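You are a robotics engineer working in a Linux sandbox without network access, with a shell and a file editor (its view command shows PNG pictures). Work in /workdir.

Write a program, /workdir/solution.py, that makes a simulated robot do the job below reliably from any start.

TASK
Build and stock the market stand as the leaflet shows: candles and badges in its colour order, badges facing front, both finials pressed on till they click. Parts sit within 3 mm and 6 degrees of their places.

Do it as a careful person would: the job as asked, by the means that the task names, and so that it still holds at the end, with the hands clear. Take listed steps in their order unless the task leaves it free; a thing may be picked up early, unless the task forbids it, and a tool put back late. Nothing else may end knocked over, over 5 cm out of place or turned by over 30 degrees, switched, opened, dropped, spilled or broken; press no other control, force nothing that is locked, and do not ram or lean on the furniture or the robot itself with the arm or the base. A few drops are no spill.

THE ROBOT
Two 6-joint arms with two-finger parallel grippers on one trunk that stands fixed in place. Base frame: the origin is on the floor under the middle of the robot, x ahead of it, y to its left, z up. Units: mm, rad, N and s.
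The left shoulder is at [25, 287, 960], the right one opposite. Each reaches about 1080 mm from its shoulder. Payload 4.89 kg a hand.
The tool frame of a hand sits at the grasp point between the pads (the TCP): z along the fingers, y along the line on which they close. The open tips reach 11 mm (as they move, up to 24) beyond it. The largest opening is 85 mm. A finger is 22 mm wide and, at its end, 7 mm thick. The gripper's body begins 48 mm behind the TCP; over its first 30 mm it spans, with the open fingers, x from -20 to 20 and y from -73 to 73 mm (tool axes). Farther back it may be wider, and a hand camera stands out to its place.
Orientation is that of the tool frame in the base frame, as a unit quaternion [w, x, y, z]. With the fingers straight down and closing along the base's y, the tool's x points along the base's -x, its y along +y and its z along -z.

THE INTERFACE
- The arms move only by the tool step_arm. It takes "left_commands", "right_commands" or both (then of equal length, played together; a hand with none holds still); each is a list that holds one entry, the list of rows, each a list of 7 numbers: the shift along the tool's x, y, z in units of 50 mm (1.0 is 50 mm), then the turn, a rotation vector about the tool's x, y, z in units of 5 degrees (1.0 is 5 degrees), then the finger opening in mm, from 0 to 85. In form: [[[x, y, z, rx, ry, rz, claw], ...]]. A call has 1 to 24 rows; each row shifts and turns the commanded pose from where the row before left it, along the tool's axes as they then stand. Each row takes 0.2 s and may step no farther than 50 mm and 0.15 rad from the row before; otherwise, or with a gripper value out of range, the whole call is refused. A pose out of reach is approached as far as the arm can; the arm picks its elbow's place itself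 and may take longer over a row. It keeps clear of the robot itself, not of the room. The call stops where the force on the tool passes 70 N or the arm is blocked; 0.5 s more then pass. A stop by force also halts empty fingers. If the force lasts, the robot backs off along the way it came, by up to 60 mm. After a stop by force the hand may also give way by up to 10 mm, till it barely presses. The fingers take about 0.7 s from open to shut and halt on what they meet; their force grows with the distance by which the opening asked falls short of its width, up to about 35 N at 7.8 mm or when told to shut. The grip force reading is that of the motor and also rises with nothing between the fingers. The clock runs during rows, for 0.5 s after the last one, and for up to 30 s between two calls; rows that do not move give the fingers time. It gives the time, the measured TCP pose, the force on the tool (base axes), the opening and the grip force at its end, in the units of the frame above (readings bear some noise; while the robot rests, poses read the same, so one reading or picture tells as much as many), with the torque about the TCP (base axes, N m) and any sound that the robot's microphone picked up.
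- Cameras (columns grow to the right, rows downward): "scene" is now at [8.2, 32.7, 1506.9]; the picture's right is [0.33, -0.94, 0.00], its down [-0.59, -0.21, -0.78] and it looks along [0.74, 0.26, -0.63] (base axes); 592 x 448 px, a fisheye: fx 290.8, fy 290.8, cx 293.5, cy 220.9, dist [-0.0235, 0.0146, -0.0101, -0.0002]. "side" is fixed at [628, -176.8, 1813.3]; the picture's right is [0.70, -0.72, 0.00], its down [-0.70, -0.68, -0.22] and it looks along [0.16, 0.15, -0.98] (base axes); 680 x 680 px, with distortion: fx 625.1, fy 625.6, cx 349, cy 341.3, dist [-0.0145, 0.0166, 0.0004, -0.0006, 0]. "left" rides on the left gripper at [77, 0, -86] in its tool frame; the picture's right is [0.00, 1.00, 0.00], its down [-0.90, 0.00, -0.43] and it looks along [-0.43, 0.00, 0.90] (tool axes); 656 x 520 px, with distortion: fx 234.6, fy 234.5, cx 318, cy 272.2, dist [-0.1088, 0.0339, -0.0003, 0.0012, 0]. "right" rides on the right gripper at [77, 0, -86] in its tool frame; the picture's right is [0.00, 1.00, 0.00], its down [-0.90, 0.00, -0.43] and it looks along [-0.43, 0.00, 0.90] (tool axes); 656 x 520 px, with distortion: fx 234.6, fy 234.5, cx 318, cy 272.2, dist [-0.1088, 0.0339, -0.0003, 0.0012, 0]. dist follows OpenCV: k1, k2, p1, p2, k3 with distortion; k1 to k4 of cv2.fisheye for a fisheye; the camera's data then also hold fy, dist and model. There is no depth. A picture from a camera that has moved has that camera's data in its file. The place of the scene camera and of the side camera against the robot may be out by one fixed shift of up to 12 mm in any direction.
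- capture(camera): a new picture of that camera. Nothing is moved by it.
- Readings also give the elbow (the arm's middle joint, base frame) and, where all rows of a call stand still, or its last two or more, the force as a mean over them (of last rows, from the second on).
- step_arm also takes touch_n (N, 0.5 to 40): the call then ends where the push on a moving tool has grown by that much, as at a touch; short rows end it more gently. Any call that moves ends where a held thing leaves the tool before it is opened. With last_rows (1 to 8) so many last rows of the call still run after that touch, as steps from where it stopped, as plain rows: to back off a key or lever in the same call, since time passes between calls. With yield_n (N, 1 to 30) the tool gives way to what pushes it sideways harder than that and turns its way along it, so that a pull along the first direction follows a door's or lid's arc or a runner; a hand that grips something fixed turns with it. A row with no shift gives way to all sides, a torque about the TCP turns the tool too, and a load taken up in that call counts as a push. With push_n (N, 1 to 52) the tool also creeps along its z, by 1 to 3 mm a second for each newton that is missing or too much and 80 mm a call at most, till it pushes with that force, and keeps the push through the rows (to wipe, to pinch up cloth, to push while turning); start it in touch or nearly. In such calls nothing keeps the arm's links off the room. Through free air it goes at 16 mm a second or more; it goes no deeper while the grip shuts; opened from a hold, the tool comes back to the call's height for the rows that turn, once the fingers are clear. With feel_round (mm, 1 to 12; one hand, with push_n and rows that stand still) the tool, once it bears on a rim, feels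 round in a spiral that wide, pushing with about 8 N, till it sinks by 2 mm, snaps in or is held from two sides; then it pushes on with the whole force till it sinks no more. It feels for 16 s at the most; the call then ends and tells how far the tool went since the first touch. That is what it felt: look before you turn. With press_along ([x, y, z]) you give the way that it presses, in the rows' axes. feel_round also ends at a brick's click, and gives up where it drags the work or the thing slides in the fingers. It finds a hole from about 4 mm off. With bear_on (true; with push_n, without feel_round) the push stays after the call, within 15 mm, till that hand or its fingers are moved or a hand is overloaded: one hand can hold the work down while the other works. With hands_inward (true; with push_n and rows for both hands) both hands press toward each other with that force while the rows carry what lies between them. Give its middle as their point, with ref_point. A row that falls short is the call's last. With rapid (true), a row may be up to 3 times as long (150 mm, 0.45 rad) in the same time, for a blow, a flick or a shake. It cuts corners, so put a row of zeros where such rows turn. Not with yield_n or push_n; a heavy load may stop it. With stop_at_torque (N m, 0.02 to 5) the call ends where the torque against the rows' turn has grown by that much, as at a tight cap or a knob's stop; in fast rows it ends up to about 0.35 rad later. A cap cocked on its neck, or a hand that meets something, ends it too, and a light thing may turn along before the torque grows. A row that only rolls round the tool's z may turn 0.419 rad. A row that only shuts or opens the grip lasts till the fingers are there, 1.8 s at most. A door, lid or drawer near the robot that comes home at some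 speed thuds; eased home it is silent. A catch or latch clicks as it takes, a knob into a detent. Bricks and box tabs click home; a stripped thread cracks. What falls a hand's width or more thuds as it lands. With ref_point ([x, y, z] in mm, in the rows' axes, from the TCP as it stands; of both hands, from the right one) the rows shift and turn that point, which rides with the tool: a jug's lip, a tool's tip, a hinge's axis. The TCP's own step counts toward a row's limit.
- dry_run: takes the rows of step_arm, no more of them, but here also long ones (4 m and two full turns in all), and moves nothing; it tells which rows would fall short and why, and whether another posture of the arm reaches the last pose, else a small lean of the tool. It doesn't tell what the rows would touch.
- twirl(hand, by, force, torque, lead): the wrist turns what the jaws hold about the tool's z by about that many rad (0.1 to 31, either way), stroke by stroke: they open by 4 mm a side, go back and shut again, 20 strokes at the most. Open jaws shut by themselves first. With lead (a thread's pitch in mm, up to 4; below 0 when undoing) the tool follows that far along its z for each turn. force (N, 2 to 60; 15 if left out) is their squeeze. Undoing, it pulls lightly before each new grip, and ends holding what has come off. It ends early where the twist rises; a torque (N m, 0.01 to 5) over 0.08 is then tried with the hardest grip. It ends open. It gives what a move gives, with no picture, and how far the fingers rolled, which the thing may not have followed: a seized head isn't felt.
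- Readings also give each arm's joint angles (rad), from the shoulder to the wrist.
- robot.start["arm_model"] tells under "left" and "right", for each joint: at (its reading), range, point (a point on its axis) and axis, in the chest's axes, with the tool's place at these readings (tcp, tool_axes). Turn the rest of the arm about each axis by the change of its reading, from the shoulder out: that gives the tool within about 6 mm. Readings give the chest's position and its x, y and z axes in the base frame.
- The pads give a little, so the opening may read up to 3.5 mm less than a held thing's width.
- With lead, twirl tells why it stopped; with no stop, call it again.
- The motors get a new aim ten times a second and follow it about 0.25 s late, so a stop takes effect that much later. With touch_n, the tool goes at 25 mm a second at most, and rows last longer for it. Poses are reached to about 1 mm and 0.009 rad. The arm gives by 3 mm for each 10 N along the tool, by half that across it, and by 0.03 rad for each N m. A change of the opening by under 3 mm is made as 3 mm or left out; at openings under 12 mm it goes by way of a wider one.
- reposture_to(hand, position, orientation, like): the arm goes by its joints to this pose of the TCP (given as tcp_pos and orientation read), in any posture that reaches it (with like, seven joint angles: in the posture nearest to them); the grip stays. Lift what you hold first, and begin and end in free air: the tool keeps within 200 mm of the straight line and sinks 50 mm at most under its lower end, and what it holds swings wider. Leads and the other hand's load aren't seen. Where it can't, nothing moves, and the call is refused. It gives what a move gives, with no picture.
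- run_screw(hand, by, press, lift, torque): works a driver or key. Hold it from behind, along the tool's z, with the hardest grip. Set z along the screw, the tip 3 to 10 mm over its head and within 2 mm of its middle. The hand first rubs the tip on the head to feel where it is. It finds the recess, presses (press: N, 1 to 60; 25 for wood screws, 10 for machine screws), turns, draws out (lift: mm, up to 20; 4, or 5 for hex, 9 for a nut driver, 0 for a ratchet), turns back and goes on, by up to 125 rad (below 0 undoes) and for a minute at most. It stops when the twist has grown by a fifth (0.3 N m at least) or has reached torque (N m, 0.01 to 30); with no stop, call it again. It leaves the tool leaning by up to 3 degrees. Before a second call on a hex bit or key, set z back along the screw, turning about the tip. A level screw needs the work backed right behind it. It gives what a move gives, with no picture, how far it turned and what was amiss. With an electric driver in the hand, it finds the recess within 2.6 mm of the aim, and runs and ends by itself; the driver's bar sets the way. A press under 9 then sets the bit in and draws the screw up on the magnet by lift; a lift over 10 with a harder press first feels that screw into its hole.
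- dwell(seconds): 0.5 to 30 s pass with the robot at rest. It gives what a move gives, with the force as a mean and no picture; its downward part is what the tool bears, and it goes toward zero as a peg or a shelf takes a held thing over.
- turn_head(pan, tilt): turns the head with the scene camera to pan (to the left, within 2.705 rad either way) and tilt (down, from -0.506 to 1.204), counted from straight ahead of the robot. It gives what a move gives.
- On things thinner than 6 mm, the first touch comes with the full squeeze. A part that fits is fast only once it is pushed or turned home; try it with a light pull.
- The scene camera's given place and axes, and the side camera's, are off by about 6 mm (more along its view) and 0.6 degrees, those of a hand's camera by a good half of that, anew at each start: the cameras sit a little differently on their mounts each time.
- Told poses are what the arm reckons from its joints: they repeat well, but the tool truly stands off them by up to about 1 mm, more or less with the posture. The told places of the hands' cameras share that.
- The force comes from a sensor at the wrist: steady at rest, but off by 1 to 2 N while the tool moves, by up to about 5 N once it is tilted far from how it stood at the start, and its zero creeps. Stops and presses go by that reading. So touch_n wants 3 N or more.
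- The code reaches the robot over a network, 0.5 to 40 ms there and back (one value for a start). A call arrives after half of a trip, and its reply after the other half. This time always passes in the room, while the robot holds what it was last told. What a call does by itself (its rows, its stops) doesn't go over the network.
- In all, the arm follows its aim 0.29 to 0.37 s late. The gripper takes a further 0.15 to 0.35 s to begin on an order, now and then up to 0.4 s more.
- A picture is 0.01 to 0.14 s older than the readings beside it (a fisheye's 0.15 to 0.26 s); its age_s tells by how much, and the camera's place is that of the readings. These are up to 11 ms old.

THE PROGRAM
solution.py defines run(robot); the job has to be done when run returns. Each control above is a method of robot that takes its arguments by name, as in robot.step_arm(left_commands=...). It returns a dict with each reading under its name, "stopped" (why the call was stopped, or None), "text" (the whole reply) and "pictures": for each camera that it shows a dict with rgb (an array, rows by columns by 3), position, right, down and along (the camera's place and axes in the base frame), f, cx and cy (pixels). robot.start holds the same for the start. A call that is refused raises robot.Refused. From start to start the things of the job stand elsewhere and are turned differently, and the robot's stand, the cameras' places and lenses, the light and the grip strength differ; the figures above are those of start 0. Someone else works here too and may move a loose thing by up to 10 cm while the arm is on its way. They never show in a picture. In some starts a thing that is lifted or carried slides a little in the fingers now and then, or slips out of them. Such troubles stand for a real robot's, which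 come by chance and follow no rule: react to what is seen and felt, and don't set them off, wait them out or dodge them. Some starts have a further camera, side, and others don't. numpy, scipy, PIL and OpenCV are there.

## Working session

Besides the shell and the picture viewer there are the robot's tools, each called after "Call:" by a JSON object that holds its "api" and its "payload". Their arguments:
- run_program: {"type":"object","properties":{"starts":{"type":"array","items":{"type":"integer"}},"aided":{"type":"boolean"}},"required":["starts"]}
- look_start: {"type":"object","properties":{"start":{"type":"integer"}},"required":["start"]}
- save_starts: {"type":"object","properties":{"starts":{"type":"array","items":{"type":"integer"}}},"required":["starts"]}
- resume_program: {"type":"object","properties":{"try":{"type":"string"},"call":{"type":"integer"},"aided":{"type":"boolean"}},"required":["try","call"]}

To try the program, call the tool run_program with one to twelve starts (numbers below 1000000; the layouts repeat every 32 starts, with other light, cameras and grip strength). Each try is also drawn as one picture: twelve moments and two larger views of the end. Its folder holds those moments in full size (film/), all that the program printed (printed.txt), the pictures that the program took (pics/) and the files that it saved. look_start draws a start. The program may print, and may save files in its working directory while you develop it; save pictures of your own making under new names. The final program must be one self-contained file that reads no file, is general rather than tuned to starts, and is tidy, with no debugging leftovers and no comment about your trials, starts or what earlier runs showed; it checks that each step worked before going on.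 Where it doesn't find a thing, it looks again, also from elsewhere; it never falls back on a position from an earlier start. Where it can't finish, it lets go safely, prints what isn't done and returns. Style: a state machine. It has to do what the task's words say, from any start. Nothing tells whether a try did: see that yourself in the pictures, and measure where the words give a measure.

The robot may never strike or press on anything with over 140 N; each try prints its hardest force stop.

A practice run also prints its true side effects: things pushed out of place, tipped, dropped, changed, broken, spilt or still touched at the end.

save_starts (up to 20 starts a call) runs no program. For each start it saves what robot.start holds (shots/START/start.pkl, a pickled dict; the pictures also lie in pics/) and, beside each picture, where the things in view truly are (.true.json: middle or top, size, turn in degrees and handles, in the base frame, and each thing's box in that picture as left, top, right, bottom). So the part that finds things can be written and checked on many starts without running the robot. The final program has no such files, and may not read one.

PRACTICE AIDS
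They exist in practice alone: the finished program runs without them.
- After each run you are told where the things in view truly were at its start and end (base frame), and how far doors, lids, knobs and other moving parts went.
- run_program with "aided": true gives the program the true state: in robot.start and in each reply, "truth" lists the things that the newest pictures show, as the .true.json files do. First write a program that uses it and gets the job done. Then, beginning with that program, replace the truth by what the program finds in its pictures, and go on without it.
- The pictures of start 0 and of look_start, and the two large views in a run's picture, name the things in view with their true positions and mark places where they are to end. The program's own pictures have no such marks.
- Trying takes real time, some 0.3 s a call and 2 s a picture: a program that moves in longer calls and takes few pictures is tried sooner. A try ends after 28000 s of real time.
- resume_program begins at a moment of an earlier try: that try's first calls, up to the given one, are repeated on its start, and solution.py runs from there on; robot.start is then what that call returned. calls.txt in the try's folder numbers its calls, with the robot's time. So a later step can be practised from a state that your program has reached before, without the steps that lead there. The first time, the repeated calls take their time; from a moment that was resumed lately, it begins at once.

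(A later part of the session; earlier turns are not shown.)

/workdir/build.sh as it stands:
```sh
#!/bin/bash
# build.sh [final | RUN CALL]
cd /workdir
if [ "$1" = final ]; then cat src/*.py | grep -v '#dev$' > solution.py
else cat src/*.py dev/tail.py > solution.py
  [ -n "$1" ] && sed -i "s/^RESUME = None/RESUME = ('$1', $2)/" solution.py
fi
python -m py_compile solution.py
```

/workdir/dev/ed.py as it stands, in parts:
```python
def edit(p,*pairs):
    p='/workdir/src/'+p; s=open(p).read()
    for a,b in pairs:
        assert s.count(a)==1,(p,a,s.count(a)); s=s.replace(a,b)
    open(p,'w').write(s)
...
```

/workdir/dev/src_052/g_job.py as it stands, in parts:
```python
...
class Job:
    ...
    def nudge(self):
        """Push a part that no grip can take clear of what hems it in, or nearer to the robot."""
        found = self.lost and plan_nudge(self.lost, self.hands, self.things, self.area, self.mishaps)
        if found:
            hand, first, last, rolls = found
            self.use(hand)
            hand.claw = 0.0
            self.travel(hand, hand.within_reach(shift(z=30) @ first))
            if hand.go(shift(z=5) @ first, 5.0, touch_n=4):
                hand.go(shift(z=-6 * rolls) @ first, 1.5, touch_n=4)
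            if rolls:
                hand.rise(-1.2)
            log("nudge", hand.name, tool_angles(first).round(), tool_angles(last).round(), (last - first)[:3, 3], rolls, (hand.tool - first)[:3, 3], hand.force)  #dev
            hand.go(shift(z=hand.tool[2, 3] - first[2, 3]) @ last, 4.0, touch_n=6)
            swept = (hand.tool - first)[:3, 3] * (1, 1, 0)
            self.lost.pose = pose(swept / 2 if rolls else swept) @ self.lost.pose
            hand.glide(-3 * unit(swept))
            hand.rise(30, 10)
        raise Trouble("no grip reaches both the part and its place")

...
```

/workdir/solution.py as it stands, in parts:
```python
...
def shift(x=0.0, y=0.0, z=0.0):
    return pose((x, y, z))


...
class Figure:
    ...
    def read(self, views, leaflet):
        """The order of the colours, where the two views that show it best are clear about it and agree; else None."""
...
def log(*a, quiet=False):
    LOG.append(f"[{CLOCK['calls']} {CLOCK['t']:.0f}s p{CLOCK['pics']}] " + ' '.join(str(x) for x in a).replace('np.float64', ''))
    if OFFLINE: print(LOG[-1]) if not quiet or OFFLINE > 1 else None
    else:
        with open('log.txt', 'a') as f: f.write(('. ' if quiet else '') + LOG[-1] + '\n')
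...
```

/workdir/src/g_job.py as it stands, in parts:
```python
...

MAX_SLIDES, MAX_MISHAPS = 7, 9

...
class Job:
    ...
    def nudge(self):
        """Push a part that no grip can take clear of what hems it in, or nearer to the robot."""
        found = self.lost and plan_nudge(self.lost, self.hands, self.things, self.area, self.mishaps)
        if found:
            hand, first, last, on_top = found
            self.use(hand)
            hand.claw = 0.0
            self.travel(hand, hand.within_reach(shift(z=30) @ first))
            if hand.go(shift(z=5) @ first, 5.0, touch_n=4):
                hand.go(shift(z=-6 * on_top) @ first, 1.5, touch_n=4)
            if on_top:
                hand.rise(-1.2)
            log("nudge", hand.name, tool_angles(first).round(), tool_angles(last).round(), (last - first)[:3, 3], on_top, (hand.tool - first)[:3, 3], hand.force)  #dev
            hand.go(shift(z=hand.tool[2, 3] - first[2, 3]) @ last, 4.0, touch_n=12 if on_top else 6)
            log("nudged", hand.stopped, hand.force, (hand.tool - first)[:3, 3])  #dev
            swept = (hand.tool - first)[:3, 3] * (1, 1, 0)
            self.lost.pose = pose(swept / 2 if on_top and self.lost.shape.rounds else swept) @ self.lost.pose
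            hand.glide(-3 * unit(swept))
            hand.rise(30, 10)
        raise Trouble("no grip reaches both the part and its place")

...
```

```bash
cd /workdir && cp dev/src_052/f_plan.py src/f_plan.py && python - <<'E'
exec(open('/workdir/dev/ed.py').read())
edit('g_job.py',
('hand, first, last, on_top = found','hand, first, last, rolls = found'),
('shift(z=-6 * on_top)','shift(z=-6 * rolls)'),
('            if on_top:\n','            if rolls:\n'),
('[:3, 3], on_top, (hand.tool','[:3, 3], rolls, (hand.tool'),
('@ last, 4.0, touch_n=12 if on_top else 6)\n            log("nudged", hand.stopped, hand.force, (hand.tool - first)[:3, 3])  #dev\n','@ last, 4.0, touch_n=6)\n'),
('swept / 2 if on_top and self.lost.shape.rounds else swept','swept / 2 if rolls else swept'),
('MAX_SLIDES, MAX_MISHAPS = 7, 9','MAX_SLIDES, MAX_MISHAPS = 7, 12'))
E
diff -r dev/src_048 src; python dev/swap2.py; python -m py_compile solution.py
```

```text
diff -r dev/src_048/d_find.py src/d_find.py
14a15
> FLOWER_SPAN = 149.0             # between the two pink flowers on a face of the sign
206c207
<     """Where a view has a part's colour over the table: above 0 yes, below 0 no, 0 where that cannot be told."""
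---
>     """Where a view has a shade of a part over the table: above 0 yes, below 0 no, 0 where that cannot be told."""
210c211
<     def __init__(self, view, part, things, table):
---
>     def __init__(self, view, part, shade, things, table):
214d214
<         shade = TELLING.get(part.colour, part.colour)
246,247c246,247
<     stains, chance = [Stain(view, part, things, table) for view in views], np.random.default_rng(len(views))
<     body = part.shape.body[:64] - part.shape.middle
---
>     stains = [Stain(view, part, TELLING.get(part.colour, part.colour), things, table) for view in views]
>     body, chance = part.shape.body[:64] - part.shape.middle, np.random.default_rng(len(views))
283a284,302
> def poses_by_flowers(views, sign, things, table):
>     """Poses of the sign that put the flowers of one face at two spots that are pink in several views."""
>     stains = [Stain(view, sign, "pink", things, table) for view in views]
>     for stain in stains:
>         stain.votes = np.maximum(stain.votes, 0)
>         stain.blur(2.0)
>     spots = np.reshape([level_grid(*table, 6.0, z) for z in TABLE_Z + np.arange(12, 200, 7.0)], (-1, 3))
>     votes = np.sqrt([stain.at(spots)[0] for stain in stains])
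>     scores, peaks = votes.sum(0) - 0.9 * votes.max(0), []
>     for _ in range(16):
>         peaks.append((scores.max(), spots[scores.argmax()]))
>         scores[np.linalg.norm(spots - peaks[-1][1], axis=1) < 20] = 0
>     pairs = [(a * b * np.exp(-((np.linalg.norm(p - q) - FLOWER_SPAN) / 12) ** 2), (p + q) / 2, unit(p - q))
>              for (a, p), (b, q) in itertools.combinations(peaks, 2) if b > 0]
>     return [pose(middle) @ turn(EZ, np.degrees(np.arctan2(y, x))) @ turn(EY, -np.degrees(np.arcsin(z)))
>             @ turn(EX, roll) @ inverse(PRINTS["sign"][0][0])
>             for _, middle, (x, y, z) in sorted(pairs, key=lambda pair: -pair[0])[:2] for roll in range(-90, 91, 30)]
> 
> 
312a332,333
>     if part.kind == "sign" and views:
>         starts += [part.world()] + poses_by_flowers(views, part, things, table)
diff -r dev/src_048/g_job.py src/g_job.py
15c15
< MAX_SLIDES, MAX_MISHAPS = 7, 9
---
> MAX_SLIDES, MAX_MISHAPS = 7, 12
70c70
<         self.slides, self.mishaps, self.misses, self.unread = 0, 0, [], set()
---
>         self.slides, self.mishaps, self.misses, self.unread, self.inspected = 0, 0, [], set(), False
348a349,350
>         if self.plan and step.kind == "sign" and not self.inspected:
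>             return self.inspect
591,593c593
<         if part in self.unread:
<             return self.read_badge
<         return self.inspect if self.next_step() and self.next_step().kind == "sign" else self.choose
---
>         return self.read_badge if part in self.unread else self.choose
643c643
<         self.mishaps += 1
---
>         self.mishaps, self.inspected = self.mishaps + 1, False
765a766
>         self.inspected = True
[1580.4, 1725.5]
```

Call:
{"api": "resume_program", "payload": {"try": "053_start312", "call": 956}}

```text
start 312: the program ran to its end; ended at 2289 s after 304 calls; force stops 0; side effects: none; picture: runs/055_start312/film.png
truly, at the start (base frame, mm): stall stand base middle [752.0, 62.0, 750.0], turned 167.0 degrees; stepped side middle [900.0, -240.0, 794.0], turned -90.0 degrees; stepped side middle [900.0, -295.0, 794.0], turned -90.0 degrees; badge shelf middle [780.0, 358.0, 762.0], turned -18.0 degrees; candle shelf middle [807.0, 444.0, 762.0], turned -18.0 degrees; badge card middle [707.0, -176.0, 772.0], turned -90.0 degrees; badge card middle [707.0, -292.0, 772.0], turned -90.0 degrees; badge card middle [707.0, -118.0, 772.0], turned -90.0 degrees; badge card middle [707.0, -234.0, 772.0], turned -90.0 degrees; stall candle middle [775.0, -234.0, 786.0], turned -90.0 degrees; stall candle middle [775.0, -118.0, 786.0], turned -90.0 degrees; stall candle middle [775.0, -292.0, 786.0], turned -90.0 degrees; stall candle middle [775.0, -176.0, 786.0], turned -90.0 degrees; sign post middle [945.0, -115.0, 809.0], turned -90.0 degrees; sign post middle [945.0, -175.0, 809.0], turned -90.0 degrees; stall sign middle [757.0, 287.0, 774.0], turned -18.0 degrees
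truly, at the end (base frame, mm): stall stand base middle [680.0, 78.0, 750.0], turned -88.0 degrees; stepped side middle [685.0, -47.0, 798.0], turned -88.0 degrees; stepped side middle [677.0, 203.0, 798.0], turned -88.0 degrees; badge shelf middle [711.0, 80.0, 838.0], turned -88.0 degrees; candle shelf middle [651.0, 78.0, 802.0], turned -88.0 degrees; badge card middle [705.0, 146.0, 863.0], turned -88.0 degrees; badge card middle [706.0, 102.0, 863.0], turned -88.0 degrees; badge card middle [708.0, 57.0, 863.0], turned -88.0 degrees; badge card middle [709.0, 14.0, 863.0], turned -88.0 degrees; stall candle middle [648.0, 159.0, 803.0], turned -70.0 degrees; stall candle middle [650.0, 105.0, 803.0], turned -60.0 degrees; stall candle middle [651.0, 51.0, 803.0], turned -55.0 degrees; stall candle middle [654.0, -3.0, 802.0], turned -73.0 degrees; sign post middle [708.0, 180.0, 896.0], turned -77.0 degrees; sign post middle [714.0, -20.0, 896.0], turned -74.0 degrees; stall sign middle [712.0, 79.0, 932.0], turned -88.0 degrees
The leaflet shows the badges blue, orange, purple, green and the candles yellow, purple, green, red.
brown side: the side is not where it was
purple badge: dev drop
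purple badge: it is upside down and has to be turned over
amber post: the part slipped out of the fingers
cream sign: dev drop
cream sign: no grip reaches both the part and its place
cream sign: no grip reaches both the part and its place
cream sign: no grip reaches both the part and its place
amber post: the part is no longer in its seat
cream sign: the part slipped out of the fingers
cream sign: there is no free way for the hand
cream sign: the base is not where it was
cream sign: the base is not where it was
The stand is built and stocked.
{'calls': 1260, 't': 2289.5, 'pics': 283} 988 466
```

```bash
cd /workdir && grep -v '^\. .*seek' runs/055_start312/log.txt | sed -n '/^\[955.*SWAPPED/,$p' | grep -v "print" | grep -B12 -A22 "TROUBLE.*slipped" | cut -c1-190; ./build.sh; python dev/fake.py | tail -1; ./build.sh final; awk 'length>120' solution.py | wc -l; grep -n -i "log(\|#dev\|pickle\|open(\|truth\|trial\|start [0-9]" solution.py; sed -n 1,32p solution.py
```

```text
[1039 1905s p233] == cream sign right [ 0. 34.  0.] 2.9 base
. [1039 1905s p233] state approach
. [1044 1918s p234] spot [ 1.9 -0.2  1.3  0.1 -0.1  0. ] 0.94 (75, 80) 0.93
. [1044 1918s p234] state descend
. [1047 1925s p235] spot [-0.9 -0.1 -0.   0.1 -0.  -0.2] 0.84 (121, 144) 0.96
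. [1049 1927s p235] at grip [-0.3  0.2 -0.6] None [-0.9  4.2  1.6]
. [1049 1927s p235] state grasp
[1050 1928s p235] grasp 15.9 [0.  0.2 0.2] [ 0.  -0.3 -0.7]
. [1050 1928s p235] state lift
. [1051 1930s p235] draw 18.0 [ 0.4 -0.2 -1.2]
. [1051 1930s p235] state show
[1053 1935s p235] > heard: thud | stopped in row 13 (right hand): the held thing left the tool; the commanded pose is now the measured one
[1053 1935s p235] TROUBLE show the part slipped out of the fingers
. [1053 1935s p235] state recover
[1058 1944s p236] again base [681.1  77.8 740. ] -88.1 [-0.4  0.4  0.  -0.  -0.   0.1] 1 0.97
. [1058 1944s p236] state search
[1058 1944s p236] TROUBLE search there is no free way for the hand
. [1058 1944s p236] state recover
[1060 1946s p237] again base [681.4  77.9 740. ] -88.1 [-0.1  0.3 -0.  -0.   0.  -0. ] 1 0.97
. [1060 1946s p237] state search
[1072 1967s p240] search [ 606.7 -232.7 1027.5] 0.98 (66, 240)
[1079 1987s p243] found [596.4 -88.8 747.9] [1.  0.2 0. ] [ 0.  0. -1.]
. [1079 1987s p243] state choose
[1079 1987s p243] == cream sign right [40. -0. 90.] 3.3 [ 860. -438.  852.]
. [1079 1987s p243] state approach
. [1083 2016s p244] spot [ 0.4  0.1 -0.6  0.   0.  -0.4] 0.99 (146, 148) 0.99
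. [1083 2016s p244] state descend
. [1086 2023s p245] spot [ 0.4  0.4 -0.2 -0.2 -0.   0.2] 1.0 (98, 98) 0.91
. [1088 2025s p245] at grip [-0.4 -0.3 -0. ] None [2.2 2.  1.6]
. [1088 2025s p245] state grasp
[1089 2027s p245] grasp 36.0 [0.  0.5 0.1] [-0.2 -0.1  0.2]
. [1089 2027s p245] state lift
. [1090 2029s p245] draw 17.8 [-0.1  0.4 -1.6]
. [1090 2029s p245] state set_down
. [1097 2044s p245] state search
The stand is built and stocked.
0
"""Build and stock the market stand as its leaflet shows.

The hand cameras find the base, the tray, the parts and the leaflet by fitting their shapes to edges in the pictures,
and read the colour order from the leaflet. The state machine, Job, then runs through these states:

    getting ready   survey, survey_rack, read_leaflet, make_room (slide)
    for each part   choose, approach, descend, grasp, lift (show), bring, gauge, insert, settle, release,
                    verify (press_down, read_badge, inspect)
    after a mishap  recover, search, replan, set_down, nudge
    ending          square_up, inspect and finish, or give_up
"""

import copy
import itertools

import cv2
import numpy as np
from scipy.ndimage import distance_transform_edt, gaussian_filter1d
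from scipy.spatial import cKDTree
from scipy.spatial.transform import Rotation
from scipy.stats import qmc

# ---------------------------------------------------------------------------
# Geometry helpers (mm; poses are 4 x 4 matrices)
# ---------------------------------------------------------------------------

EX, EY, EZ = np.eye(3)


def unit(v):
    v = np.asarray(v, float)
    return v / np.maximum(np.linalg.norm(v, axis=-1, keepdims=True), 1e-9)
```

```bash
cd /workdir && python - <<'E'
exec(open('/workdir/dev/ed.py').read())
edit('a_geom.py',
('''choose, approach, descend, grasp, lift (show), bring, gauge, insert, settle, release,
                    verify (press_down, read_badge, inspect)''','''choose (inspect), approach, descend, grasp, lift (show), bring, gauge, insert, settle, release,
                    verify (press_down, read_badge)'''))
E
./build.sh final; awk 'length>120' solution.py | wc -l; cp solution.py dev/final_056.py; rm -rf dev/src_056; cp -r src dev/src_056
```

```text
0
```

Call:
{"api": "run_program", "payload": {"starts": [261,262,263,264,265,266,267,268,269,270,271,272]}}

```text
start 261: the program ran to its end; ended at 953 s after 696 calls; force stops 0; side effects: none; picture: runs/056_start261/film.png
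truly, at the start (base frame, mm): stall stand base middle [799.0, -79.0, 750.0], turned -159.0 degrees; stepped side middle [900.0, -402.0, 794.0], turned -94.0 degrees; stepped side middle [897.0, -457.0, 794.0], turned -94.0 degrees; badge shelf middle [805.0, 231.0, 762.0], turned -1.0 degrees; candle shelf middle [806.0, 321.0, 762.0], turned -1.0 degrees; badge card middle [712.0, -326.0, 772.0], turned -94.0 degrees; badge card middle [705.0, -442.0, 772.0], turned -94.0 degrees; badge card middle [716.0, -268.0, 772.0], turned -94.0 degrees; badge card middle [708.0, -384.0, 772.0], turned -94.0 degrees; stall candle middle [776.0, -388.0, 786.0], turned -94.0 degrees; stall candle middle [783.0, -273.0, 786.0], turned -94.0 degrees; stall candle middle [772.0, -446.0, 786.0], turned -94.0 degrees; stall candle middle [780.0, -330.0, 786.0], turned -94.0 degrees; sign post middle [953.0, -281.0, 809.0], turned -94.0 degrees; sign post middle [949.0, -340.0, 809.0], turned -94.0 degrees; stall sign middle [804.0, 156.0, 774.0], turned -1.0 degrees
truly, at the end (base frame, mm): stall stand base middle [758.0, -117.0, 750.0], turned -158.0 degrees; stepped side middle [875.0, -72.0, 798.0], turned -158.0 degrees; stepped side middle [643.0, -164.0, 798.0], turned -158.0 degrees; badge shelf middle [770.0, -146.0, 838.0], turned 22.0 degrees; candle shelf middle [748.0, -91.0, 802.0], turned 22.0 degrees; badge card middle [829.0, -118.0, 863.0], turned -158.0 degrees; badge card middle [788.0, -134.0, 863.0], turned -158.0 degrees; badge card middle [747.0, -150.0, 863.0], turned -158.0 degrees; badge card middle [706.0, -167.0, 863.0], turned -158.0 degrees; stall candle middle [822.0, -60.0, 803.0], turned -144.0 degrees; stall candle middle [773.0, -80.0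, 803.0], turned -129.0 degrees; stall candle middle [723.0, -99.0, 803.0], turned -113.0 degrees; stall candle middle [672.0, -120.0, 803.0], turned -128.0 degrees; sign post middle [677.0, -183.0, 896.0], turned -94.0 degrees; sign post middle [862.0, -108.0, 896.0], turned -98.0 degrees; stall sign middle [770.0, -145.0, 932.0], turned 22.0 degrees
The leaflet shows the badges blue, orange, purple, green and the candles yellow, purple, green, red.
cream sign: the part does not go in
red finial: the finial is not where it was
The stand is built and stocked.

start 262: the program ran to its end; ended at 924 s after 636 calls; force stops 0; side effects: none; picture: runs/056_start262/film.png
truly, at the start (base frame, mm): stall stand base middle [827.0, 195.0, 750.0], turned 0.0 degrees; stepped side middle [950.0, -190.0, 794.0], turned -90.0 degrees; stepped side middle [950.0, -245.0, 794.0], turned -90.0 degrees; badge shelf middle [855.0, 423.0, 762.0], turned 6.0 degrees; candle shelf middle [845.0, 513.0, 762.0], turned 6.0 degrees; badge card middle [757.0, -126.0, 772.0], turned -90.0 degrees; badge card middle [757.0, -242.0, 772.0], turned -90.0 degrees; badge card middle [757.0, -68.0, 772.0], turned -90.0 degrees; badge card middle [757.0, -184.0, 772.0], turned -90.0 degrees; stall candle middle [825.0, -184.0, 786.0], turned -90.0 degrees; stall candle middle [825.0, -68.0, 786.0], turned -90.0 degrees; stall candle middle [825.0, -242.0, 786.0], turned -90.0 degrees; stall candle middle [825.0, -126.0, 786.0], turned -90.0 degrees; sign post middle [995.0, -65.0, 809.0], turned -90.0 degrees; sign post middle [995.0, -125.0, 809.0], turned -90.0 degrees; stall sign middle [838.0, 345.0, 774.0], turned 175.0 degrees
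truly, at the end (base frame, mm): stall stand base middle [821.0, 149.0, 750.0], turned -42.0 degrees; stepped side middle [914.0, 65.0, 798.0], turned -42.0 degrees; stepped side middle [729.0, 233.0, 798.0], turned -42.0 degrees; badge shelf middle [841.0, 172.0, 838.0], turned -42.0 degrees; candle shelf middle [802.0, 127.0, 802.0], turned -42.0 degrees; badge card middle [789.0, 214.0, 863.0], turned -42.0 degrees; badge card middle [822.0, 184.0, 863.0], turned -42.0 degrees; badge card middle [854.0, 154.0, 863.0], turned -42.0 degrees; badge card middle [888.0, 126.0, 863.0], turned -42.0 degrees; stall candle middle [741.0, 181.0, 803.0], turned -57.0 degrees; stall candle middle [781.0, 145.0, 803.0], turned -42.0 degrees; stall candle middle [821.0, 109.0, 803.0], turned -43.0 degrees; stall candle middle [861.0, 73.0, 803.0], turned -57.0 degrees; sign post middle [915.0, 104.0, 896.0], turned -72.0 degrees; sign post middle [767.0, 239.0, 896.0], turned -88.0 degrees; stall sign middle [841.0, 171.0, 932.0], turned 137.0 degrees
The leaflet shows the badges blue, orange, purple, green and the candles yellow, purple, green, red.
yellow candle: the part did not stay in its seat
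The stand is built and stocked.

start 263: the program ran to its end; ended at 1059 s after 698 calls; force stops 0; side effects: none; picture: runs/056_start263/film.png
truly, at the start (base frame, mm): stall stand base middle [760.0, -9.0, 750.0], turned 19.0 degrees; stepped side middle [890.0, -345.0, 794.0], turned -88.0 degrees; stepped side middle [891.0, -400.0, 794.0], turned -88.0 degrees; badge shelf middle [795.0, 288.0, 762.0], turned -6.0 degrees; candle shelf middle [804.0, 378.0, 762.0], turned -6.0 degrees; badge card middle [695.0, -286.0, 772.0], turned -88.0 degrees; badge card middle [699.0, -402.0, 772.0], turned -88.0 degrees; badge card middle [694.0, -228.0, 772.0], turned -88.0 degrees; badge card middle [697.0, -344.0, 772.0], turned -88.0 degrees; stall candle middle [765.0, -342.0, 786.0], turned -88.0 degrees; stall candle middle [762.0, -226.0, 786.0], turned -88.0 degrees; stall candle middle [766.0, -400.0, 786.0], turned -88.0 degrees; stall candle middle [763.0, -284.0, 786.0], turned -88.0 degrees; sign post middle [931.0, -219.0, 809.0], turned -88.0 degrees; sign post middle [933.0, -279.0, 809.0], turned -88.0 degrees; stall sign middle [788.0, 214.0, 774.0], turned -6.0 degrees
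truly, at the end (base frame, mm): stall stand base middle [761.0, 13.0, 750.0], turned -20.0 degrees; stepped side middle [645.0, 58.0, 798.0], turned -21.0 degrees; stepped side middle [879.0, -30.0, 798.0], turned -21.0 degrees; badge shelf middle [772.0, 42.0, 838.0], turned -20.0 degrees; candle shelf middle [751.0, -14.0, 802.0], turned -20.0 degrees; badge card middle [709.0, 61.0, 863.0], turned -20.0 degrees; badge card middle [750.0, 46.0, 863.0], turned -20.0 degrees; badge card middle [797.0, 33.0, 866.0], turned -22.0 degrees; badge card middle [832.0, 15.0, 863.0], turned -20.0 degrees; stall candle middle [675.0, 14.0, 802.0], turned -35.0 degrees; stall candle middle [726.0, -5.0, 803.0], turned -20.0 degrees; stall candle middle [776.0, -24.0, 803.0], turned -6.0 degrees; stall candle middle [827.0, -43.0, 803.0], turned -21.0 degrees; sign post middle [866.0, 7.0, 896.0], turned -31.0 degrees; sign post middle [678.0, 77.0, 896.0], turned 98.0 degrees; stall sign middle [772.0, 42.0, 932.0], turned -20.0 degrees
The leaflet shows the badges blue, orange, purple, green and the candles yellow, purple, green, red.
pink candle shelf: the part slipped out of the fingers
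amber post: the part is no longer in its seat
The stand is built and stocked.

start 264: the program ran to its end; ended at 860 s after 624 calls; force stops 0; side effects: none; picture: runs/056_start264/film.png
truly, at the start (base frame, mm): stall stand base middle [857.0, -38.0, 750.0], turned -167.0 degrees; stepped side middle [950.0, -340.0, 794.0], turned -90.0 degrees; stepped side middle [950.0, -395.0, 794.0], turned -90.0 degrees; badge shelf middle [828.0, 252.0, 762.0], turned -13.0 degrees; candle shelf middle [848.0, 339.0, 762.0], turned -13.0 degrees; badge card middle [757.0, -276.0, 772.0], turned -90.0 degrees; badge card middle [757.0, -392.0, 772.0], turned -90.0 degrees; badge card middle [757.0, -218.0, 772.0], turned -90.0 degrees; badge card middle [757.0, -334.0, 772.0], turned -90.0 degrees; stall candle middle [825.0, -334.0, 786.0], turned -90.0 degrees; stall candle middle [825.0, -218.0, 786.0], turned -90.0 degrees; stall candle middle [825.0, -392.0, 786.0], turned -90.0 degrees; stall candle middle [825.0, -276.0, 786.0], turned -90.0 degrees; sign post middle [995.0, -215.0, 809.0], turned -90.0 degrees; sign post middle [995.0, -275.0, 809.0], turned -90.0 degrees; stall sign middle [812.0, 178.0, 774.0], turned -13.0 degrees
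truly, at the end (base frame, mm): stall stand base middle [725.0, -18.0, 750.0], turned -91.0 degrees; stepped side middle [728.0, 107.0, 798.0], turned -91.0 degrees; stepped side middle [725.0, -143.0, 798.0], turned -91.0 degrees; badge shelf middle [756.0, -19.0, 838.0], turned -91.0 degrees; candle shelf middle [697.0, -18.0, 802.0], turned -91.0 degrees; badge card middle [753.0, 47.0, 863.0], turned -91.0 degrees; badge card middle [753.0, 3.0, 863.0], turned -91.0 degrees; badge card middle [752.0, -41.0, 863.0], turned -91.0 degrees; badge card middle [752.0, -85.0, 863.0], turned -91.0 degrees; stall candle middle [697.0, 63.0, 803.0], turned -76.0 degrees; stall candle middle [696.0, 8.0, 803.0], turned -85.0 degrees; stall candle middle [696.0, -46.0, 803.0], turned -61.0 degrees; stall candle middle [695.0, -100.0, 803.0], turned -76.0 degrees; sign post middle [755.0, -119.0, 896.0], turned -60.0 degrees; sign post middle [757.0, 81.0, 896.0], turned -60.0 degrees; stall sign middle [756.0, -19.0, 932.0], turned -91.0 degrees
The leaflet shows the badges blue, orange, purple, green and the candles yellow, purple, green, red.
cream sign: the part does not go in
The stand is built and stocked.

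start 265: the program ran to its end; ended at 875 s after 602 calls; force stops 0; side effects: none; picture: runs/056_start265/film.png
truly, at the start (base frame, mm): stall stand base middle [722.0, 107.0, 750.0], turned 170.0 degrees; stepped side middle [889.0, -303.0, 794.0], turned -93.0 degrees; stepped side middle [887.0, -358.0, 794.0], turned -93.0 degrees; badge shelf middle [800.0, 340.0, 762.0], turned 0.0 degrees; candle shelf middle [800.0, 430.0, 762.0], turned 0.0 degrees; badge card middle [700.0, -229.0, 772.0], turned -93.0 degrees; badge card middle [694.0, -345.0, 772.0], turned -93.0 degrees; badge card middle [703.0, -171.0, 772.0], turned -93.0 degrees; badge card middle [697.0, -287.0, 772.0], turned -93.0 degrees; stall candle middle [765.0, -291.0, 786.0], turned -93.0 degrees; stall candle middle [771.0, -175.0, 786.0], turned -93.0 degrees; stall candle middle [762.0, -349.0, 786.0], turned -93.0 degrees; stall candle middle [768.0, -233.0, 786.0], turned -93.0 degrees; sign post middle [941.0, -181.0, 809.0], turned -93.0 degrees; sign post middle [938.0, -241.0, 809.0], turned -93.0 degrees; stall sign middle [793.0, 274.0, 774.0], turned -6.0 degrees
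truly, at the end (base frame, mm): stall stand base middle [741.0, 48.0, 750.0], turned -101.0 degrees; stepped side middle [766.0, 170.0, 798.0], turned -101.0 degrees; stepped side middle [718.0, -76.0, 798.0], turned -101.0 degrees; badge shelf middle [772.0, 41.0, 838.0], turned -101.0 degrees; candle shelf middle [713.0, 52.0, 802.0], turned -101.0 degrees; badge card middle [780.0, 106.0, 863.0], turned -101.0 degrees; badge card middle [772.0, 63.0, 863.0], turned -101.0 degrees; badge card middle [764.0, 20.0, 863.0], turned -101.0 degrees; badge card middle [755.0, -24.0, 863.0], turned -101.0 degrees; stall candle middle [727.0, 132.0, 803.0], turned -86.0 degrees; stall candle middle [717.0, 78.0, 803.0], turned -71.0 degrees; stall candle middle [707.0, 25.0, 803.0], turned -71.0 degrees; stall candle middle [697.0, -28.0, 803.0], turned -71.0 degrees; sign post middle [752.0, -57.0, 896.0], turned -56.0 degrees; sign post middle [791.0, 139.0, 896.0], turned -56.0 degrees; stall sign middle [772.0, 41.0, 932.0], turned -101.0 degrees
The leaflet shows the badges blue, orange, purple, green and the candles yellow, purple, green, red.
The stand is built and stocked.

start 266: the program ran to its end; ended at 1043 s after 689 calls; force stops 0; side effects: none; picture: runs/056_start266/film.png
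truly, at the start (base frame, mm): stall stand base middle [787.0, 26.0, 750.0], turned 29.0 degrees; stepped side middle [900.0, -290.0, 794.0], turned -90.0 degrees; stepped side middle [900.0, -345.0, 794.0], turned -90.0 degrees; badge shelf middle [799.0, 327.0, 762.0], turned 1.0 degrees; candle shelf middle [843.0, 407.0, 762.0], turned 177.0 degrees; badge card middle [707.0, -226.0, 772.0], turned -90.0 degrees; badge card middle [707.0, -342.0, 772.0], turned -90.0 degrees; badge card middle [707.0, -168.0, 772.0], turned -90.0 degrees; badge card middle [707.0, -284.0, 772.0], turned -90.0 degrees; stall candle middle [775.0, -284.0, 786.0], turned -90.0 degrees; stall candle middle [775.0, -168.0, 786.0], turned -90.0 degrees; stall candle middle [775.0, -342.0, 786.0], turned -90.0 degrees; stall candle middle [775.0, -226.0, 786.0], turned -90.0 degrees; sign post middle [945.0, -165.0, 809.0], turned -90.0 degrees; sign post middle [945.0, -225.0, 809.0], turned -90.0 degrees; stall sign middle [801.0, 252.0, 774.0], turned 1.0 degrees
truly, at the end (base frame, mm): stall stand base middle [747.0, 7.0, 750.0], turned -1.0 degrees; stepped side middle [872.0, 7.0, 798.0], turned -1.0 degrees; stepped side middle [622.0, 9.0, 798.0], turned -1.0 degrees; badge shelf middle [747.0, 38.0, 838.0], turned -1.0 degrees; candle shelf middle [747.0, -22.0, 802.0], turned 179.0 degrees; badge card middle [681.0, 35.0, 863.0], turned -1.0 degrees; badge card middle [726.0, 34.0, 863.0], turned -1.0 degrees; badge card middle [770.0, 34.0, 863.0], turned -1.0 degrees; badge card middle [813.0, 33.0, 863.0], turned -1.0 degrees; stall candle middle [666.0, -22.0, 803.0], turned -39.0 degrees; stall candle middle [720.0, -22.0, 803.0], turned 0.0 degrees; stall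 candle middle [775.0, -22.0, 803.0], turned 0.0 degrees; stall candle middle [828.0, -23.0, 803.0], turned -22.0 degrees; sign post middle [847.0, 36.0, 896.0], turned -73.0 degrees; sign post middle [648.0, 39.0, 896.0], turned -91.0 degrees; stall sign middle [748.0, 38.0, 932.0], turned -1.0 degrees
The leaflet shows the badges blue, orange, purple, green and the candles yellow, purple, green, red.
brown side: the part slipped out of the fingers
brown side: no grip reaches both the part and its place
brown side: the part slipped out of the fingers
The stand is built and stocked.

start 267: the program ran to its end; ended at 852 s after 589 calls; force stops 0; side effects: none; picture: runs/056_start267/film.png
truly, at the start (base frame, mm): stall stand base middle [815.0, 49.0, 750.0], turned -73.0 degrees; stepped side middle [900.0, -290.0, 794.0], turned -90.0 degrees; stepped side middle [900.0, -345.0, 794.0], turned -90.0 degrees; badge shelf middle [829.0, 325.0, 762.0], turned 180.0 degrees; candle shelf middle [800.0, 430.0, 762.0], turned 0.0 degrees; badge card middle [707.0, -226.0, 772.0], turned -90.0 degrees; badge card middle [707.0, -342.0, 772.0], turned -90.0 degrees; badge card middle [707.0, -168.0, 772.0], turned -90.0 degrees; badge card middle [707.0, -284.0, 772.0], turned -90.0 degrees; stall candle middle [775.0, -284.0, 786.0], turned -90.0 degrees; stall candle middle [775.0, -168.0, 786.0], turned -90.0 degrees; stall candle middle [775.0, -342.0, 786.0], turned -90.0 degrees; stall candle middle [775.0, -226.0, 786.0], turned -90.0 degrees; sign post middle [945.0, -165.0, 809.0], turned -90.0 degrees; sign post middle [945.0, -225.0, 809.0], turned -90.0 degrees; stall sign middle [800.0, 265.0, 774.0], turned 0.0 degrees
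truly, at the end (base frame, mm): stall stand base middle [739.0, 51.0, 750.0], turned -53.0 degrees; stepped side middle [665.0, 151.0, 798.0], turned -53.0 degrees; stepped side middle [815.0, -49.0, 798.0], turned -53.0 degrees; badge shelf middle [763.0, 69.0, 838.0], turned 127.0 degrees; candle shelf middle [716.0, 34.0, 802.0], turned -53.0 degrees; badge card middle [720.0, 120.0, 863.0], turned -53.0 degrees; badge card middle [747.0, 84.0, 863.0], turned -53.0 degrees; badge card middle [774.0, 49.0, 863.0], turned -53.0 degrees; badge card middle [800.0, 13.0, 863.0], turned -53.0 degrees; stall candle middle [667.0, 98.0, 803.0], turned -53.0 degrees; stall candle middle [699.0, 55.0, 803.0], turned -53.0 degrees; stall candle middle [731.0, 12.0, 803.0], turned -53.0 degrees; stall candle middle [764.0, -32.0, 803.0], turned -53.0 degrees; sign post middle [823.0, -11.0, 896.0], turned -128.0 degrees; sign post middle [704.0, 149.0, 896.0], turned -7.0 degrees; stall sign middle [764.0, 69.0, 932.0], turned -53.0 degrees
The leaflet shows the badges blue, orange, purple, green and the candles yellow, purple, green, red.
The stand is built and stocked.

start 268: the program ran to its end; ended at 925 s after 642 calls; force stops 0; side effects: none; picture: runs/056_start268/film.png
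truly, at the start (base frame, mm): stall stand base middle [771.0, 106.0, 750.0], turned -121.0 degrees; stepped side middle [900.0, -240.0, 794.0], turned -90.0 degrees; stepped side middle [900.0, -295.0, 794.0], turned -90.0 degrees; badge shelf middle [800.0, 390.0, 762.0], turned 0.0 degrees; candle shelf middle [800.0, 480.0, 762.0], turned 0.0 degrees; badge card middle [707.0, -176.0, 772.0], turned -90.0 degrees; badge card middle [707.0, -292.0, 772.0], turned -90.0 degrees; badge card middle [707.0, -118.0, 772.0], turned -90.0 degrees; badge card middle [707.0, -234.0, 772.0], turned -90.0 degrees; stall candle middle [775.0, -234.0, 786.0], turned -90.0 degrees; stall candle middle [775.0, -118.0, 786.0], turned -90.0 degrees; stall candle middle [775.0, -292.0, 786.0], turned -90.0 degrees; stall candle middle [775.0, -176.0, 786.0], turned -90.0 degrees; sign post middle [945.0, -115.0, 809.0], turned -90.0 degrees; sign post middle [945.0, -175.0, 809.0], turned -90.0 degrees; stall sign middle [693.0, 316.0, 773.0], turned 7.0 degrees
truly, at the end (base frame, mm): stall stand base middle [673.0, 104.0, 750.0], turned -91.0 degrees; stepped side middle [673.0, -21.0, 798.0], turned -91.0 degrees; stepped side middle [676.0, 229.0, 798.0], turned -91.0 degrees; badge shelf middle [705.0, 104.0, 838.0], turned -91.0 degrees; candle shelf middle [645.0, 104.0, 802.0], turned -91.0 degrees; badge card middle [702.0, 171.0, 863.0], turned -91.0 degrees; badge card middle [701.0, 126.0, 863.0], turned -91.0 degrees; badge card middle [701.0, 82.0, 863.0], turned -91.0 degrees; badge card middle [700.0, 38.0, 863.0], turned -91.0 degrees; stall candle middle [645.0, 186.0, 802.0], turned -84.0 degrees; stall candle middle [645.0, 131.0, 802.0], turned -76.0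 degrees; stall candle middle [644.0, 77.0, 802.0], turned -76.0 degrees; stall candle middle [643.0, 23.0, 803.0], turned -90.0 degrees; sign post middle [704.0, 4.0, 896.0], turned -45.0 degrees; sign post middle [706.0, 204.0, 896.0], turned -45.0 degrees; stall sign middle [705.0, 104.0, 932.0], turned -91.0 degrees
The leaflet shows the badges blue, orange, purple, green and the candles yellow, purple, green, red.
red finial: the finial is not where it was
The stand is built and stocked.

start 269: the program ran to its end; ended at 938 s after 641 calls; force stops 0; side effects: none; picture: runs/056_start269/film.png
truly, at the start (base frame, mm): stall stand base middle [791.0, 1.0, 750.0], turned -136.0 degrees; stepped side middle [900.0, -340.0, 794.0], turned -90.0 degrees; stepped side middle [900.0, -395.0, 794.0], turned -90.0 degrees; badge shelf middle [800.0, 290.0, 762.0], turned 0.0 degrees; candle shelf middle [800.0, 380.0, 762.0], turned 0.0 degrees; badge card middle [707.0, -276.0, 772.0], turned -90.0 degrees; badge card middle [707.0, -392.0, 772.0], turned -90.0 degrees; badge card middle [707.0, -218.0, 772.0], turned -90.0 degrees; badge card middle [707.0, -334.0, 772.0], turned -90.0 degrees; stall candle middle [775.0, -334.0, 786.0], turned -90.0 degrees; stall candle middle [775.0, -218.0, 786.0], turned -90.0 degrees; stall candle middle [775.0, -392.0, 786.0], turned -90.0 degrees; stall candle middle [775.0, -276.0, 786.0], turned -90.0 degrees; sign post middle [945.0, -215.0, 809.0], turned -90.0 degrees; sign post middle [945.0, -275.0, 809.0], turned -90.0 degrees; stall sign middle [800.0, 215.0, 774.0], turned 0.0 degrees
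truly, at the end (base frame, mm): stall stand base middle [693.0, 0.0, 750.0], turned -96.0 degrees; stepped side middle [707.0, 124.0, 798.0], turned -96.0 degrees; stepped side middle [682.0, -125.0, 798.0], turned -96.0 degrees; badge shelf middle [724.0, -4.0, 838.0], turned -96.0 degrees; candle shelf middle [665.0, 3.0, 802.0], turned -96.0 degrees; badge card middle [727.0, 62.0, 863.0], turned -96.0 degrees; badge card middle [723.0, 18.0, 863.0], turned -96.0 degrees; badge card middle [718.0, -26.0, 863.0], turned -96.0 degrees; badge card middle [713.0, -70.0, 863.0], turned -96.0 degrees; stall candle middle [672.0, 83.0, 803.0], turned -81.0 degrees; stall candle middle [667.0, 29.0, 803.0], turned -81.0 degrees; stall candle middle [662.0, -23.0, 803.0], turned -51.0 degrees; stall candle middle [656.0, -78.0, 803.0], turned -81.0 degrees; sign post middle [714.0, -103.0, 896.0], turned -36.0 degrees; sign post middle [735.0, 95.0, 896.0], turned -51.0 degrees; stall sign middle [724.0, -4.0, 932.0], turned -96.0 degrees
The leaflet shows the badges blue, orange, purple, green and the candles yellow, purple, green, red.
green candle: the part does not go in
The stand is built and stocked.

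start 270: the program ran to its end; ended at 833 s after 564 calls; force stops 0; side effects: none; picture: runs/056_start270/film.png
truly, at the start (base frame, mm): stall stand base middle [860.0, 88.0, 750.0], turned 7.0 degrees; stepped side middle [983.0, -294.0, 794.0], turned -90.0 degrees; stepped side middle [982.0, -349.0, 794.0], turned -90.0 degrees; badge shelf middle [889.0, 310.0, 762.0], turned -7.0 degrees; candle shelf middle [901.0, 399.0, 762.0], turned -7.0 degrees; badge card middle [790.0, -229.0, 772.0], turned -90.0 degrees; badge card middle [790.0, -345.0, 772.0], turned -90.0 degrees; badge card middle [791.0, -171.0, 772.0], turned -90.0 degrees; badge card middle [790.0, -287.0, 772.0], turned -90.0 degrees; stall candle middle [858.0, -287.0, 786.0], turned -90.0 degrees; stall candle middle [859.0, -171.0, 786.0], turned -90.0 degrees; stall candle middle [857.0, -345.0, 786.0], turned -90.0 degrees; stall candle middle [858.0, -229.0, 786.0], turned -90.0 degrees; sign post middle [1029.0, -170.0, 809.0], turned -90.0 degrees; sign post middle [1028.0, -230.0, 809.0], turned -90.0 degrees; stall sign middle [836.0, 238.0, 771.0], turned 179.0 degrees
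truly, at the end (base frame, mm): stall stand base middle [797.0, 28.0, 750.0], turned -86.0 degrees; stepped side middle [789.0, 152.0, 798.0], turned -86.0 degrees; stepped side middle [808.0, -97.0, 798.0], turned -86.0 degrees; badge shelf middle [828.0, 30.0, 838.0], turned -86.0 degrees; candle shelf middle [769.0, 25.0, 802.0], turned -86.0 degrees; badge card middle [820.0, 95.0, 863.0], turned -86.0 degrees; badge card middle [823.0, 51.0, 863.0], turned -86.0 degrees; badge card middle [826.0, 7.0, 863.0], turned -86.0 degrees; badge card middle [830.0, -37.0, 863.0], turned -86.0 degrees; stall candle middle [762.0, 105.0, 803.0], turned -55.0 degrees; stall candle middle [766.0, 52.0, 803.0], turned -115.0 degrees; stall candle middle [770.0, -2.0, 803.0], turned -71.0 degrees; stall candle middle [774.0, -57.0, 803.0], turned -71.0 degrees; sign post middle [836.0, -71.0, 896.0], turned -71.0 degrees; sign post middle [821.0, 129.0, 896.0], turned -56.0 degrees; stall sign middle [828.0, 30.0, 932.0], turned 94.0 degrees
The leaflet shows the badges blue, orange, purple, green and the candles yellow, purple, green, red.
The stand is built and stocked.

start 271: the program ran to its end; ended at 903 s after 637 calls; force stops 0; side effects: none; picture: runs/056_start271/film.png
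truly, at the start (base frame, mm): stall stand base middle [856.0, 25.0, 750.0], turned 174.0 degrees; stepped side middle [950.0, -290.0, 794.0], turned -90.0 degrees; stepped side middle [950.0, -345.0, 794.0], turned -90.0 degrees; badge shelf middle [946.0, 308.0, 762.0], turned -6.0 degrees; candle shelf middle [864.0, 421.0, 762.0], turned -9.0 degrees; badge card middle [757.0, -226.0, 772.0], turned -90.0 degrees; badge card middle [757.0, -342.0, 772.0], turned -90.0 degrees; badge card middle [757.0, -168.0, 772.0], turned -90.0 degrees; badge card middle [757.0, -284.0, 772.0], turned -90.0 degrees; stall candle middle [825.0, -284.0, 786.0], turned -90.0 degrees; stall candle middle [825.0, -168.0, 786.0], turned -90.0 degrees; stall candle middle [825.0, -342.0, 786.0], turned -90.0 degrees; stall candle middle [825.0, -226.0, 786.0], turned -90.0 degrees; sign post middle [995.0, -165.0, 809.0], turned -90.0 degrees; sign post middle [995.0, -225.0, 809.0], turned -90.0 degrees; stall sign middle [828.0, 229.0, 768.0], turned -17.0 degrees
truly, at the end (base frame, mm): stall stand base middle [755.0, 42.0, 750.0], turned -105.0 degrees; stepped side middle [788.0, 162.0, 798.0], turned -105.0 degrees; stepped side middle [723.0, -79.0, 798.0], turned -105.0 degrees; badge shelf middle [785.0, 34.0, 838.0], turned -105.0 degrees; candle shelf middle [727.0, 49.0, 802.0], turned -105.0 degrees; badge card middle [798.0, 99.0, 863.0], turned -105.0 degrees; badge card middle [787.0, 56.0, 863.0], turned -105.0 degrees; badge card middle [775.0, 14.0, 863.0], turned -105.0 degrees; badge card middle [764.0, -29.0, 863.0], turned -105.0 degrees; stall candle middle [748.0, 128.0, 803.0], turned -75.0 degrees; stall candle middle [734.0, 75.0, 803.0], turned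 -74.0 degrees; stall candle middle [719.0, 23.0, 803.0], turned -76.0 degrees; stall candle middle [705.0, -29.0, 803.0], turned -75.0 degrees; sign post middle [759.0, -62.0, 896.0], turned -74.0 degrees; sign post middle [811.0, 131.0, 896.0], turned -60.0 degrees; stall sign middle [786.0, 35.0, 932.0], turned -105.0 degrees
The leaflet shows the badges blue, orange, purple, green and the candles yellow, purple, green, red.
The stand is built and stocked.

start 272: the program ran to its end; ended at 936 s after 636 calls; force stops 0; side effects: none; picture: runs/056_start272/film.png
truly, at the start (base frame, mm): stall stand base middle [822.0, 106.0, 750.0], turned 178.0 degrees; stepped side middle [950.0, -190.0, 794.0], turned -90.0 degrees; stepped side middle [950.0, -245.0, 794.0], turned -90.0 degrees; badge shelf middle [850.0, 440.0, 762.0], turned 0.0 degrees; candle shelf middle [793.0, 538.0, 762.0], turned -177.0 degrees; badge card middle [757.0, -126.0, 772.0], turned -90.0 degrees; badge card middle [757.0, -242.0, 772.0], turned -90.0 degrees; badge card middle [757.0, -68.0, 772.0], turned -90.0 degrees; badge card middle [757.0, -184.0, 772.0], turned -90.0 degrees; stall candle middle [825.0, -184.0, 786.0], turned -90.0 degrees; stall candle middle [825.0, -68.0, 786.0], turned -90.0 degrees; stall candle middle [825.0, -242.0, 786.0], turned -90.0 degrees; stall candle middle [825.0, -126.0, 786.0], turned -90.0 degrees; sign post middle [995.0, -65.0, 809.0], turned -90.0 degrees; sign post middle [995.0, -125.0, 809.0], turned -90.0 degrees; stall sign middle [850.0, 365.0, 774.0], turned 0.0 degrees
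truly, at the end (base frame, mm): stall stand base middle [717.0, 130.0, 750.0], turned -88.0 degrees; stepped side middle [722.0, 5.0, 798.0], turned -88.0 degrees; stepped side middle [714.0, 255.0, 798.0], turned -88.0 degrees; badge shelf middle [748.0, 131.0, 838.0], turned -88.0 degrees; candle shelf middle [688.0, 129.0, 802.0], turned 92.0 degrees; badge card middle [742.0, 197.0, 863.0], turned -88.0 degrees; badge card middle [744.0, 152.0, 863.0], turned -88.0 degrees; badge card middle [745.0, 108.0, 863.0], turned -88.0 degrees; badge card middle [746.0, 64.0, 863.0], turned -88.0 degrees; stall candle middle [685.0, 210.0, 803.0], turned -58.0 degrees; stall candle middle [687.0, 155.0, 803.0], turned -58.0 degrees; stall candle middle [689.0, 101.0, 803.0], turned -58.0 degrees; stall candle middle [690.0, 48.0, 803.0], turned -73.0 degrees; sign post middle [751.0, 30.0, 896.0], turned -88.0 degrees; sign post middle [745.0, 231.0, 896.0], turned -43.0 degrees; stall sign middle [749.0, 131.0, 932.0], turned -88.0 degrees
The leaflet shows the badges blue, orange, purple, green and the candles yellow, purple, green, red.
brown side: the side is not where it was
The stand is built and stocked.
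```

```bash
cd /workdir; ls; ls runs | tail -15; ls runs/056_start263 runs/056_start263/pics | head -150; cat runs/056_start263/printed.txt; wc solution.py
```

```text
__pycache__
build.sh
dev
drop.sh
log.txt
pics
runs
sheet.py
shots
solution.py
src
start0
swap.py
tab.py
v
053_start312
054_start312
055_start312
056_start261
056_start262
056_start263
056_start264
056_start265
056_start266
056_start267
056_start268
056_start269
056_start270
056_start271
056_start272
runs/056_start263:
calls.txt
film
film.png
pics
printed.txt
solution.py

runs/056_start263/pics:
000_left.json
000_left.png
000_right.json
000_right.png
000_scene.json
000_scene.png
000_side.json
000_side.png
006_right.json
006_right.png
009_right.json
009_right.png
013_right.json
013_right.png
016_right.json
016_right.png
018_right.json
018_right.png
022_right.json
022_right.png
025_right.json
025_right.png
032_left.json
032_left.png
036_left.json
036_left.png
039_left.json
039_left.png
042_left.json
042_left.png
046_left.json
046_left.png
054_right.json
054_right.png
057_right.json
057_right.png
069_right.json
069_right.png
072_right.json
072_right.png
076_right.json
076_right.png
086_right.json
086_right.png
090_right.json
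090_right.png
101_right.json
101_right.png
106_right.json
106_right.png
109_right.json
109_right.png
119_right.json
119_right.png
121_right.json
121_right.png
125_right.json
125_right.png
135_right.json
135_right.png
141_left.json
141_left.png
144_left.json
144_left.png
155_left.json
155_left.png
159_left.json
159_left.png
161_left.json
161_left.png
163_left.json
163_left.png
167_left.json
167_left.png
169_left.json
169_left.png
171_left.json
171_left.png
175_left.json
175_left.png
178_left.json
178_left.png
186_left.json
186_left.png
188_left.json
188_left.png
191_left.json
191_left.png
202_left.json
202_left.png
207_left.json
207_left.png
210_left.json
210_left.png
217_left.json
217_left.png
221_left.json
221_left.png
234_left.json
234_left.png
240_right.json
240_right.png
243_right.json
243_right.png
251_right.json
251_right.png
254_right.json
254_right.png
270_right.json
270_right.png
273_right.json
273_right.png
276_right.json
276_right.png
284_right.json
284_right.png
286_right.json
286_right.png
289_right.json
289_right.png
300_right.json
300_right.png
303_right.json
303_right.png
306_right.json
306_right.png
314_right.json
314_right.png
316_right.json
316_right.png
319_right.json
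319_right.png
329_right.json
329_right.png
333_right.json
333_right.png
336_right.json
336_right.png
343_right.json
343_right.png
345_right.json
The leaflet shows the badges blue, orange, purple, green and the candles yellow, purple, green, red.
pink candle shelf: the part slipped out of the fingers
amber post: the part is no longer in its seat
The stand is built and stocked.
  2591  16621 131090 solution.py
```

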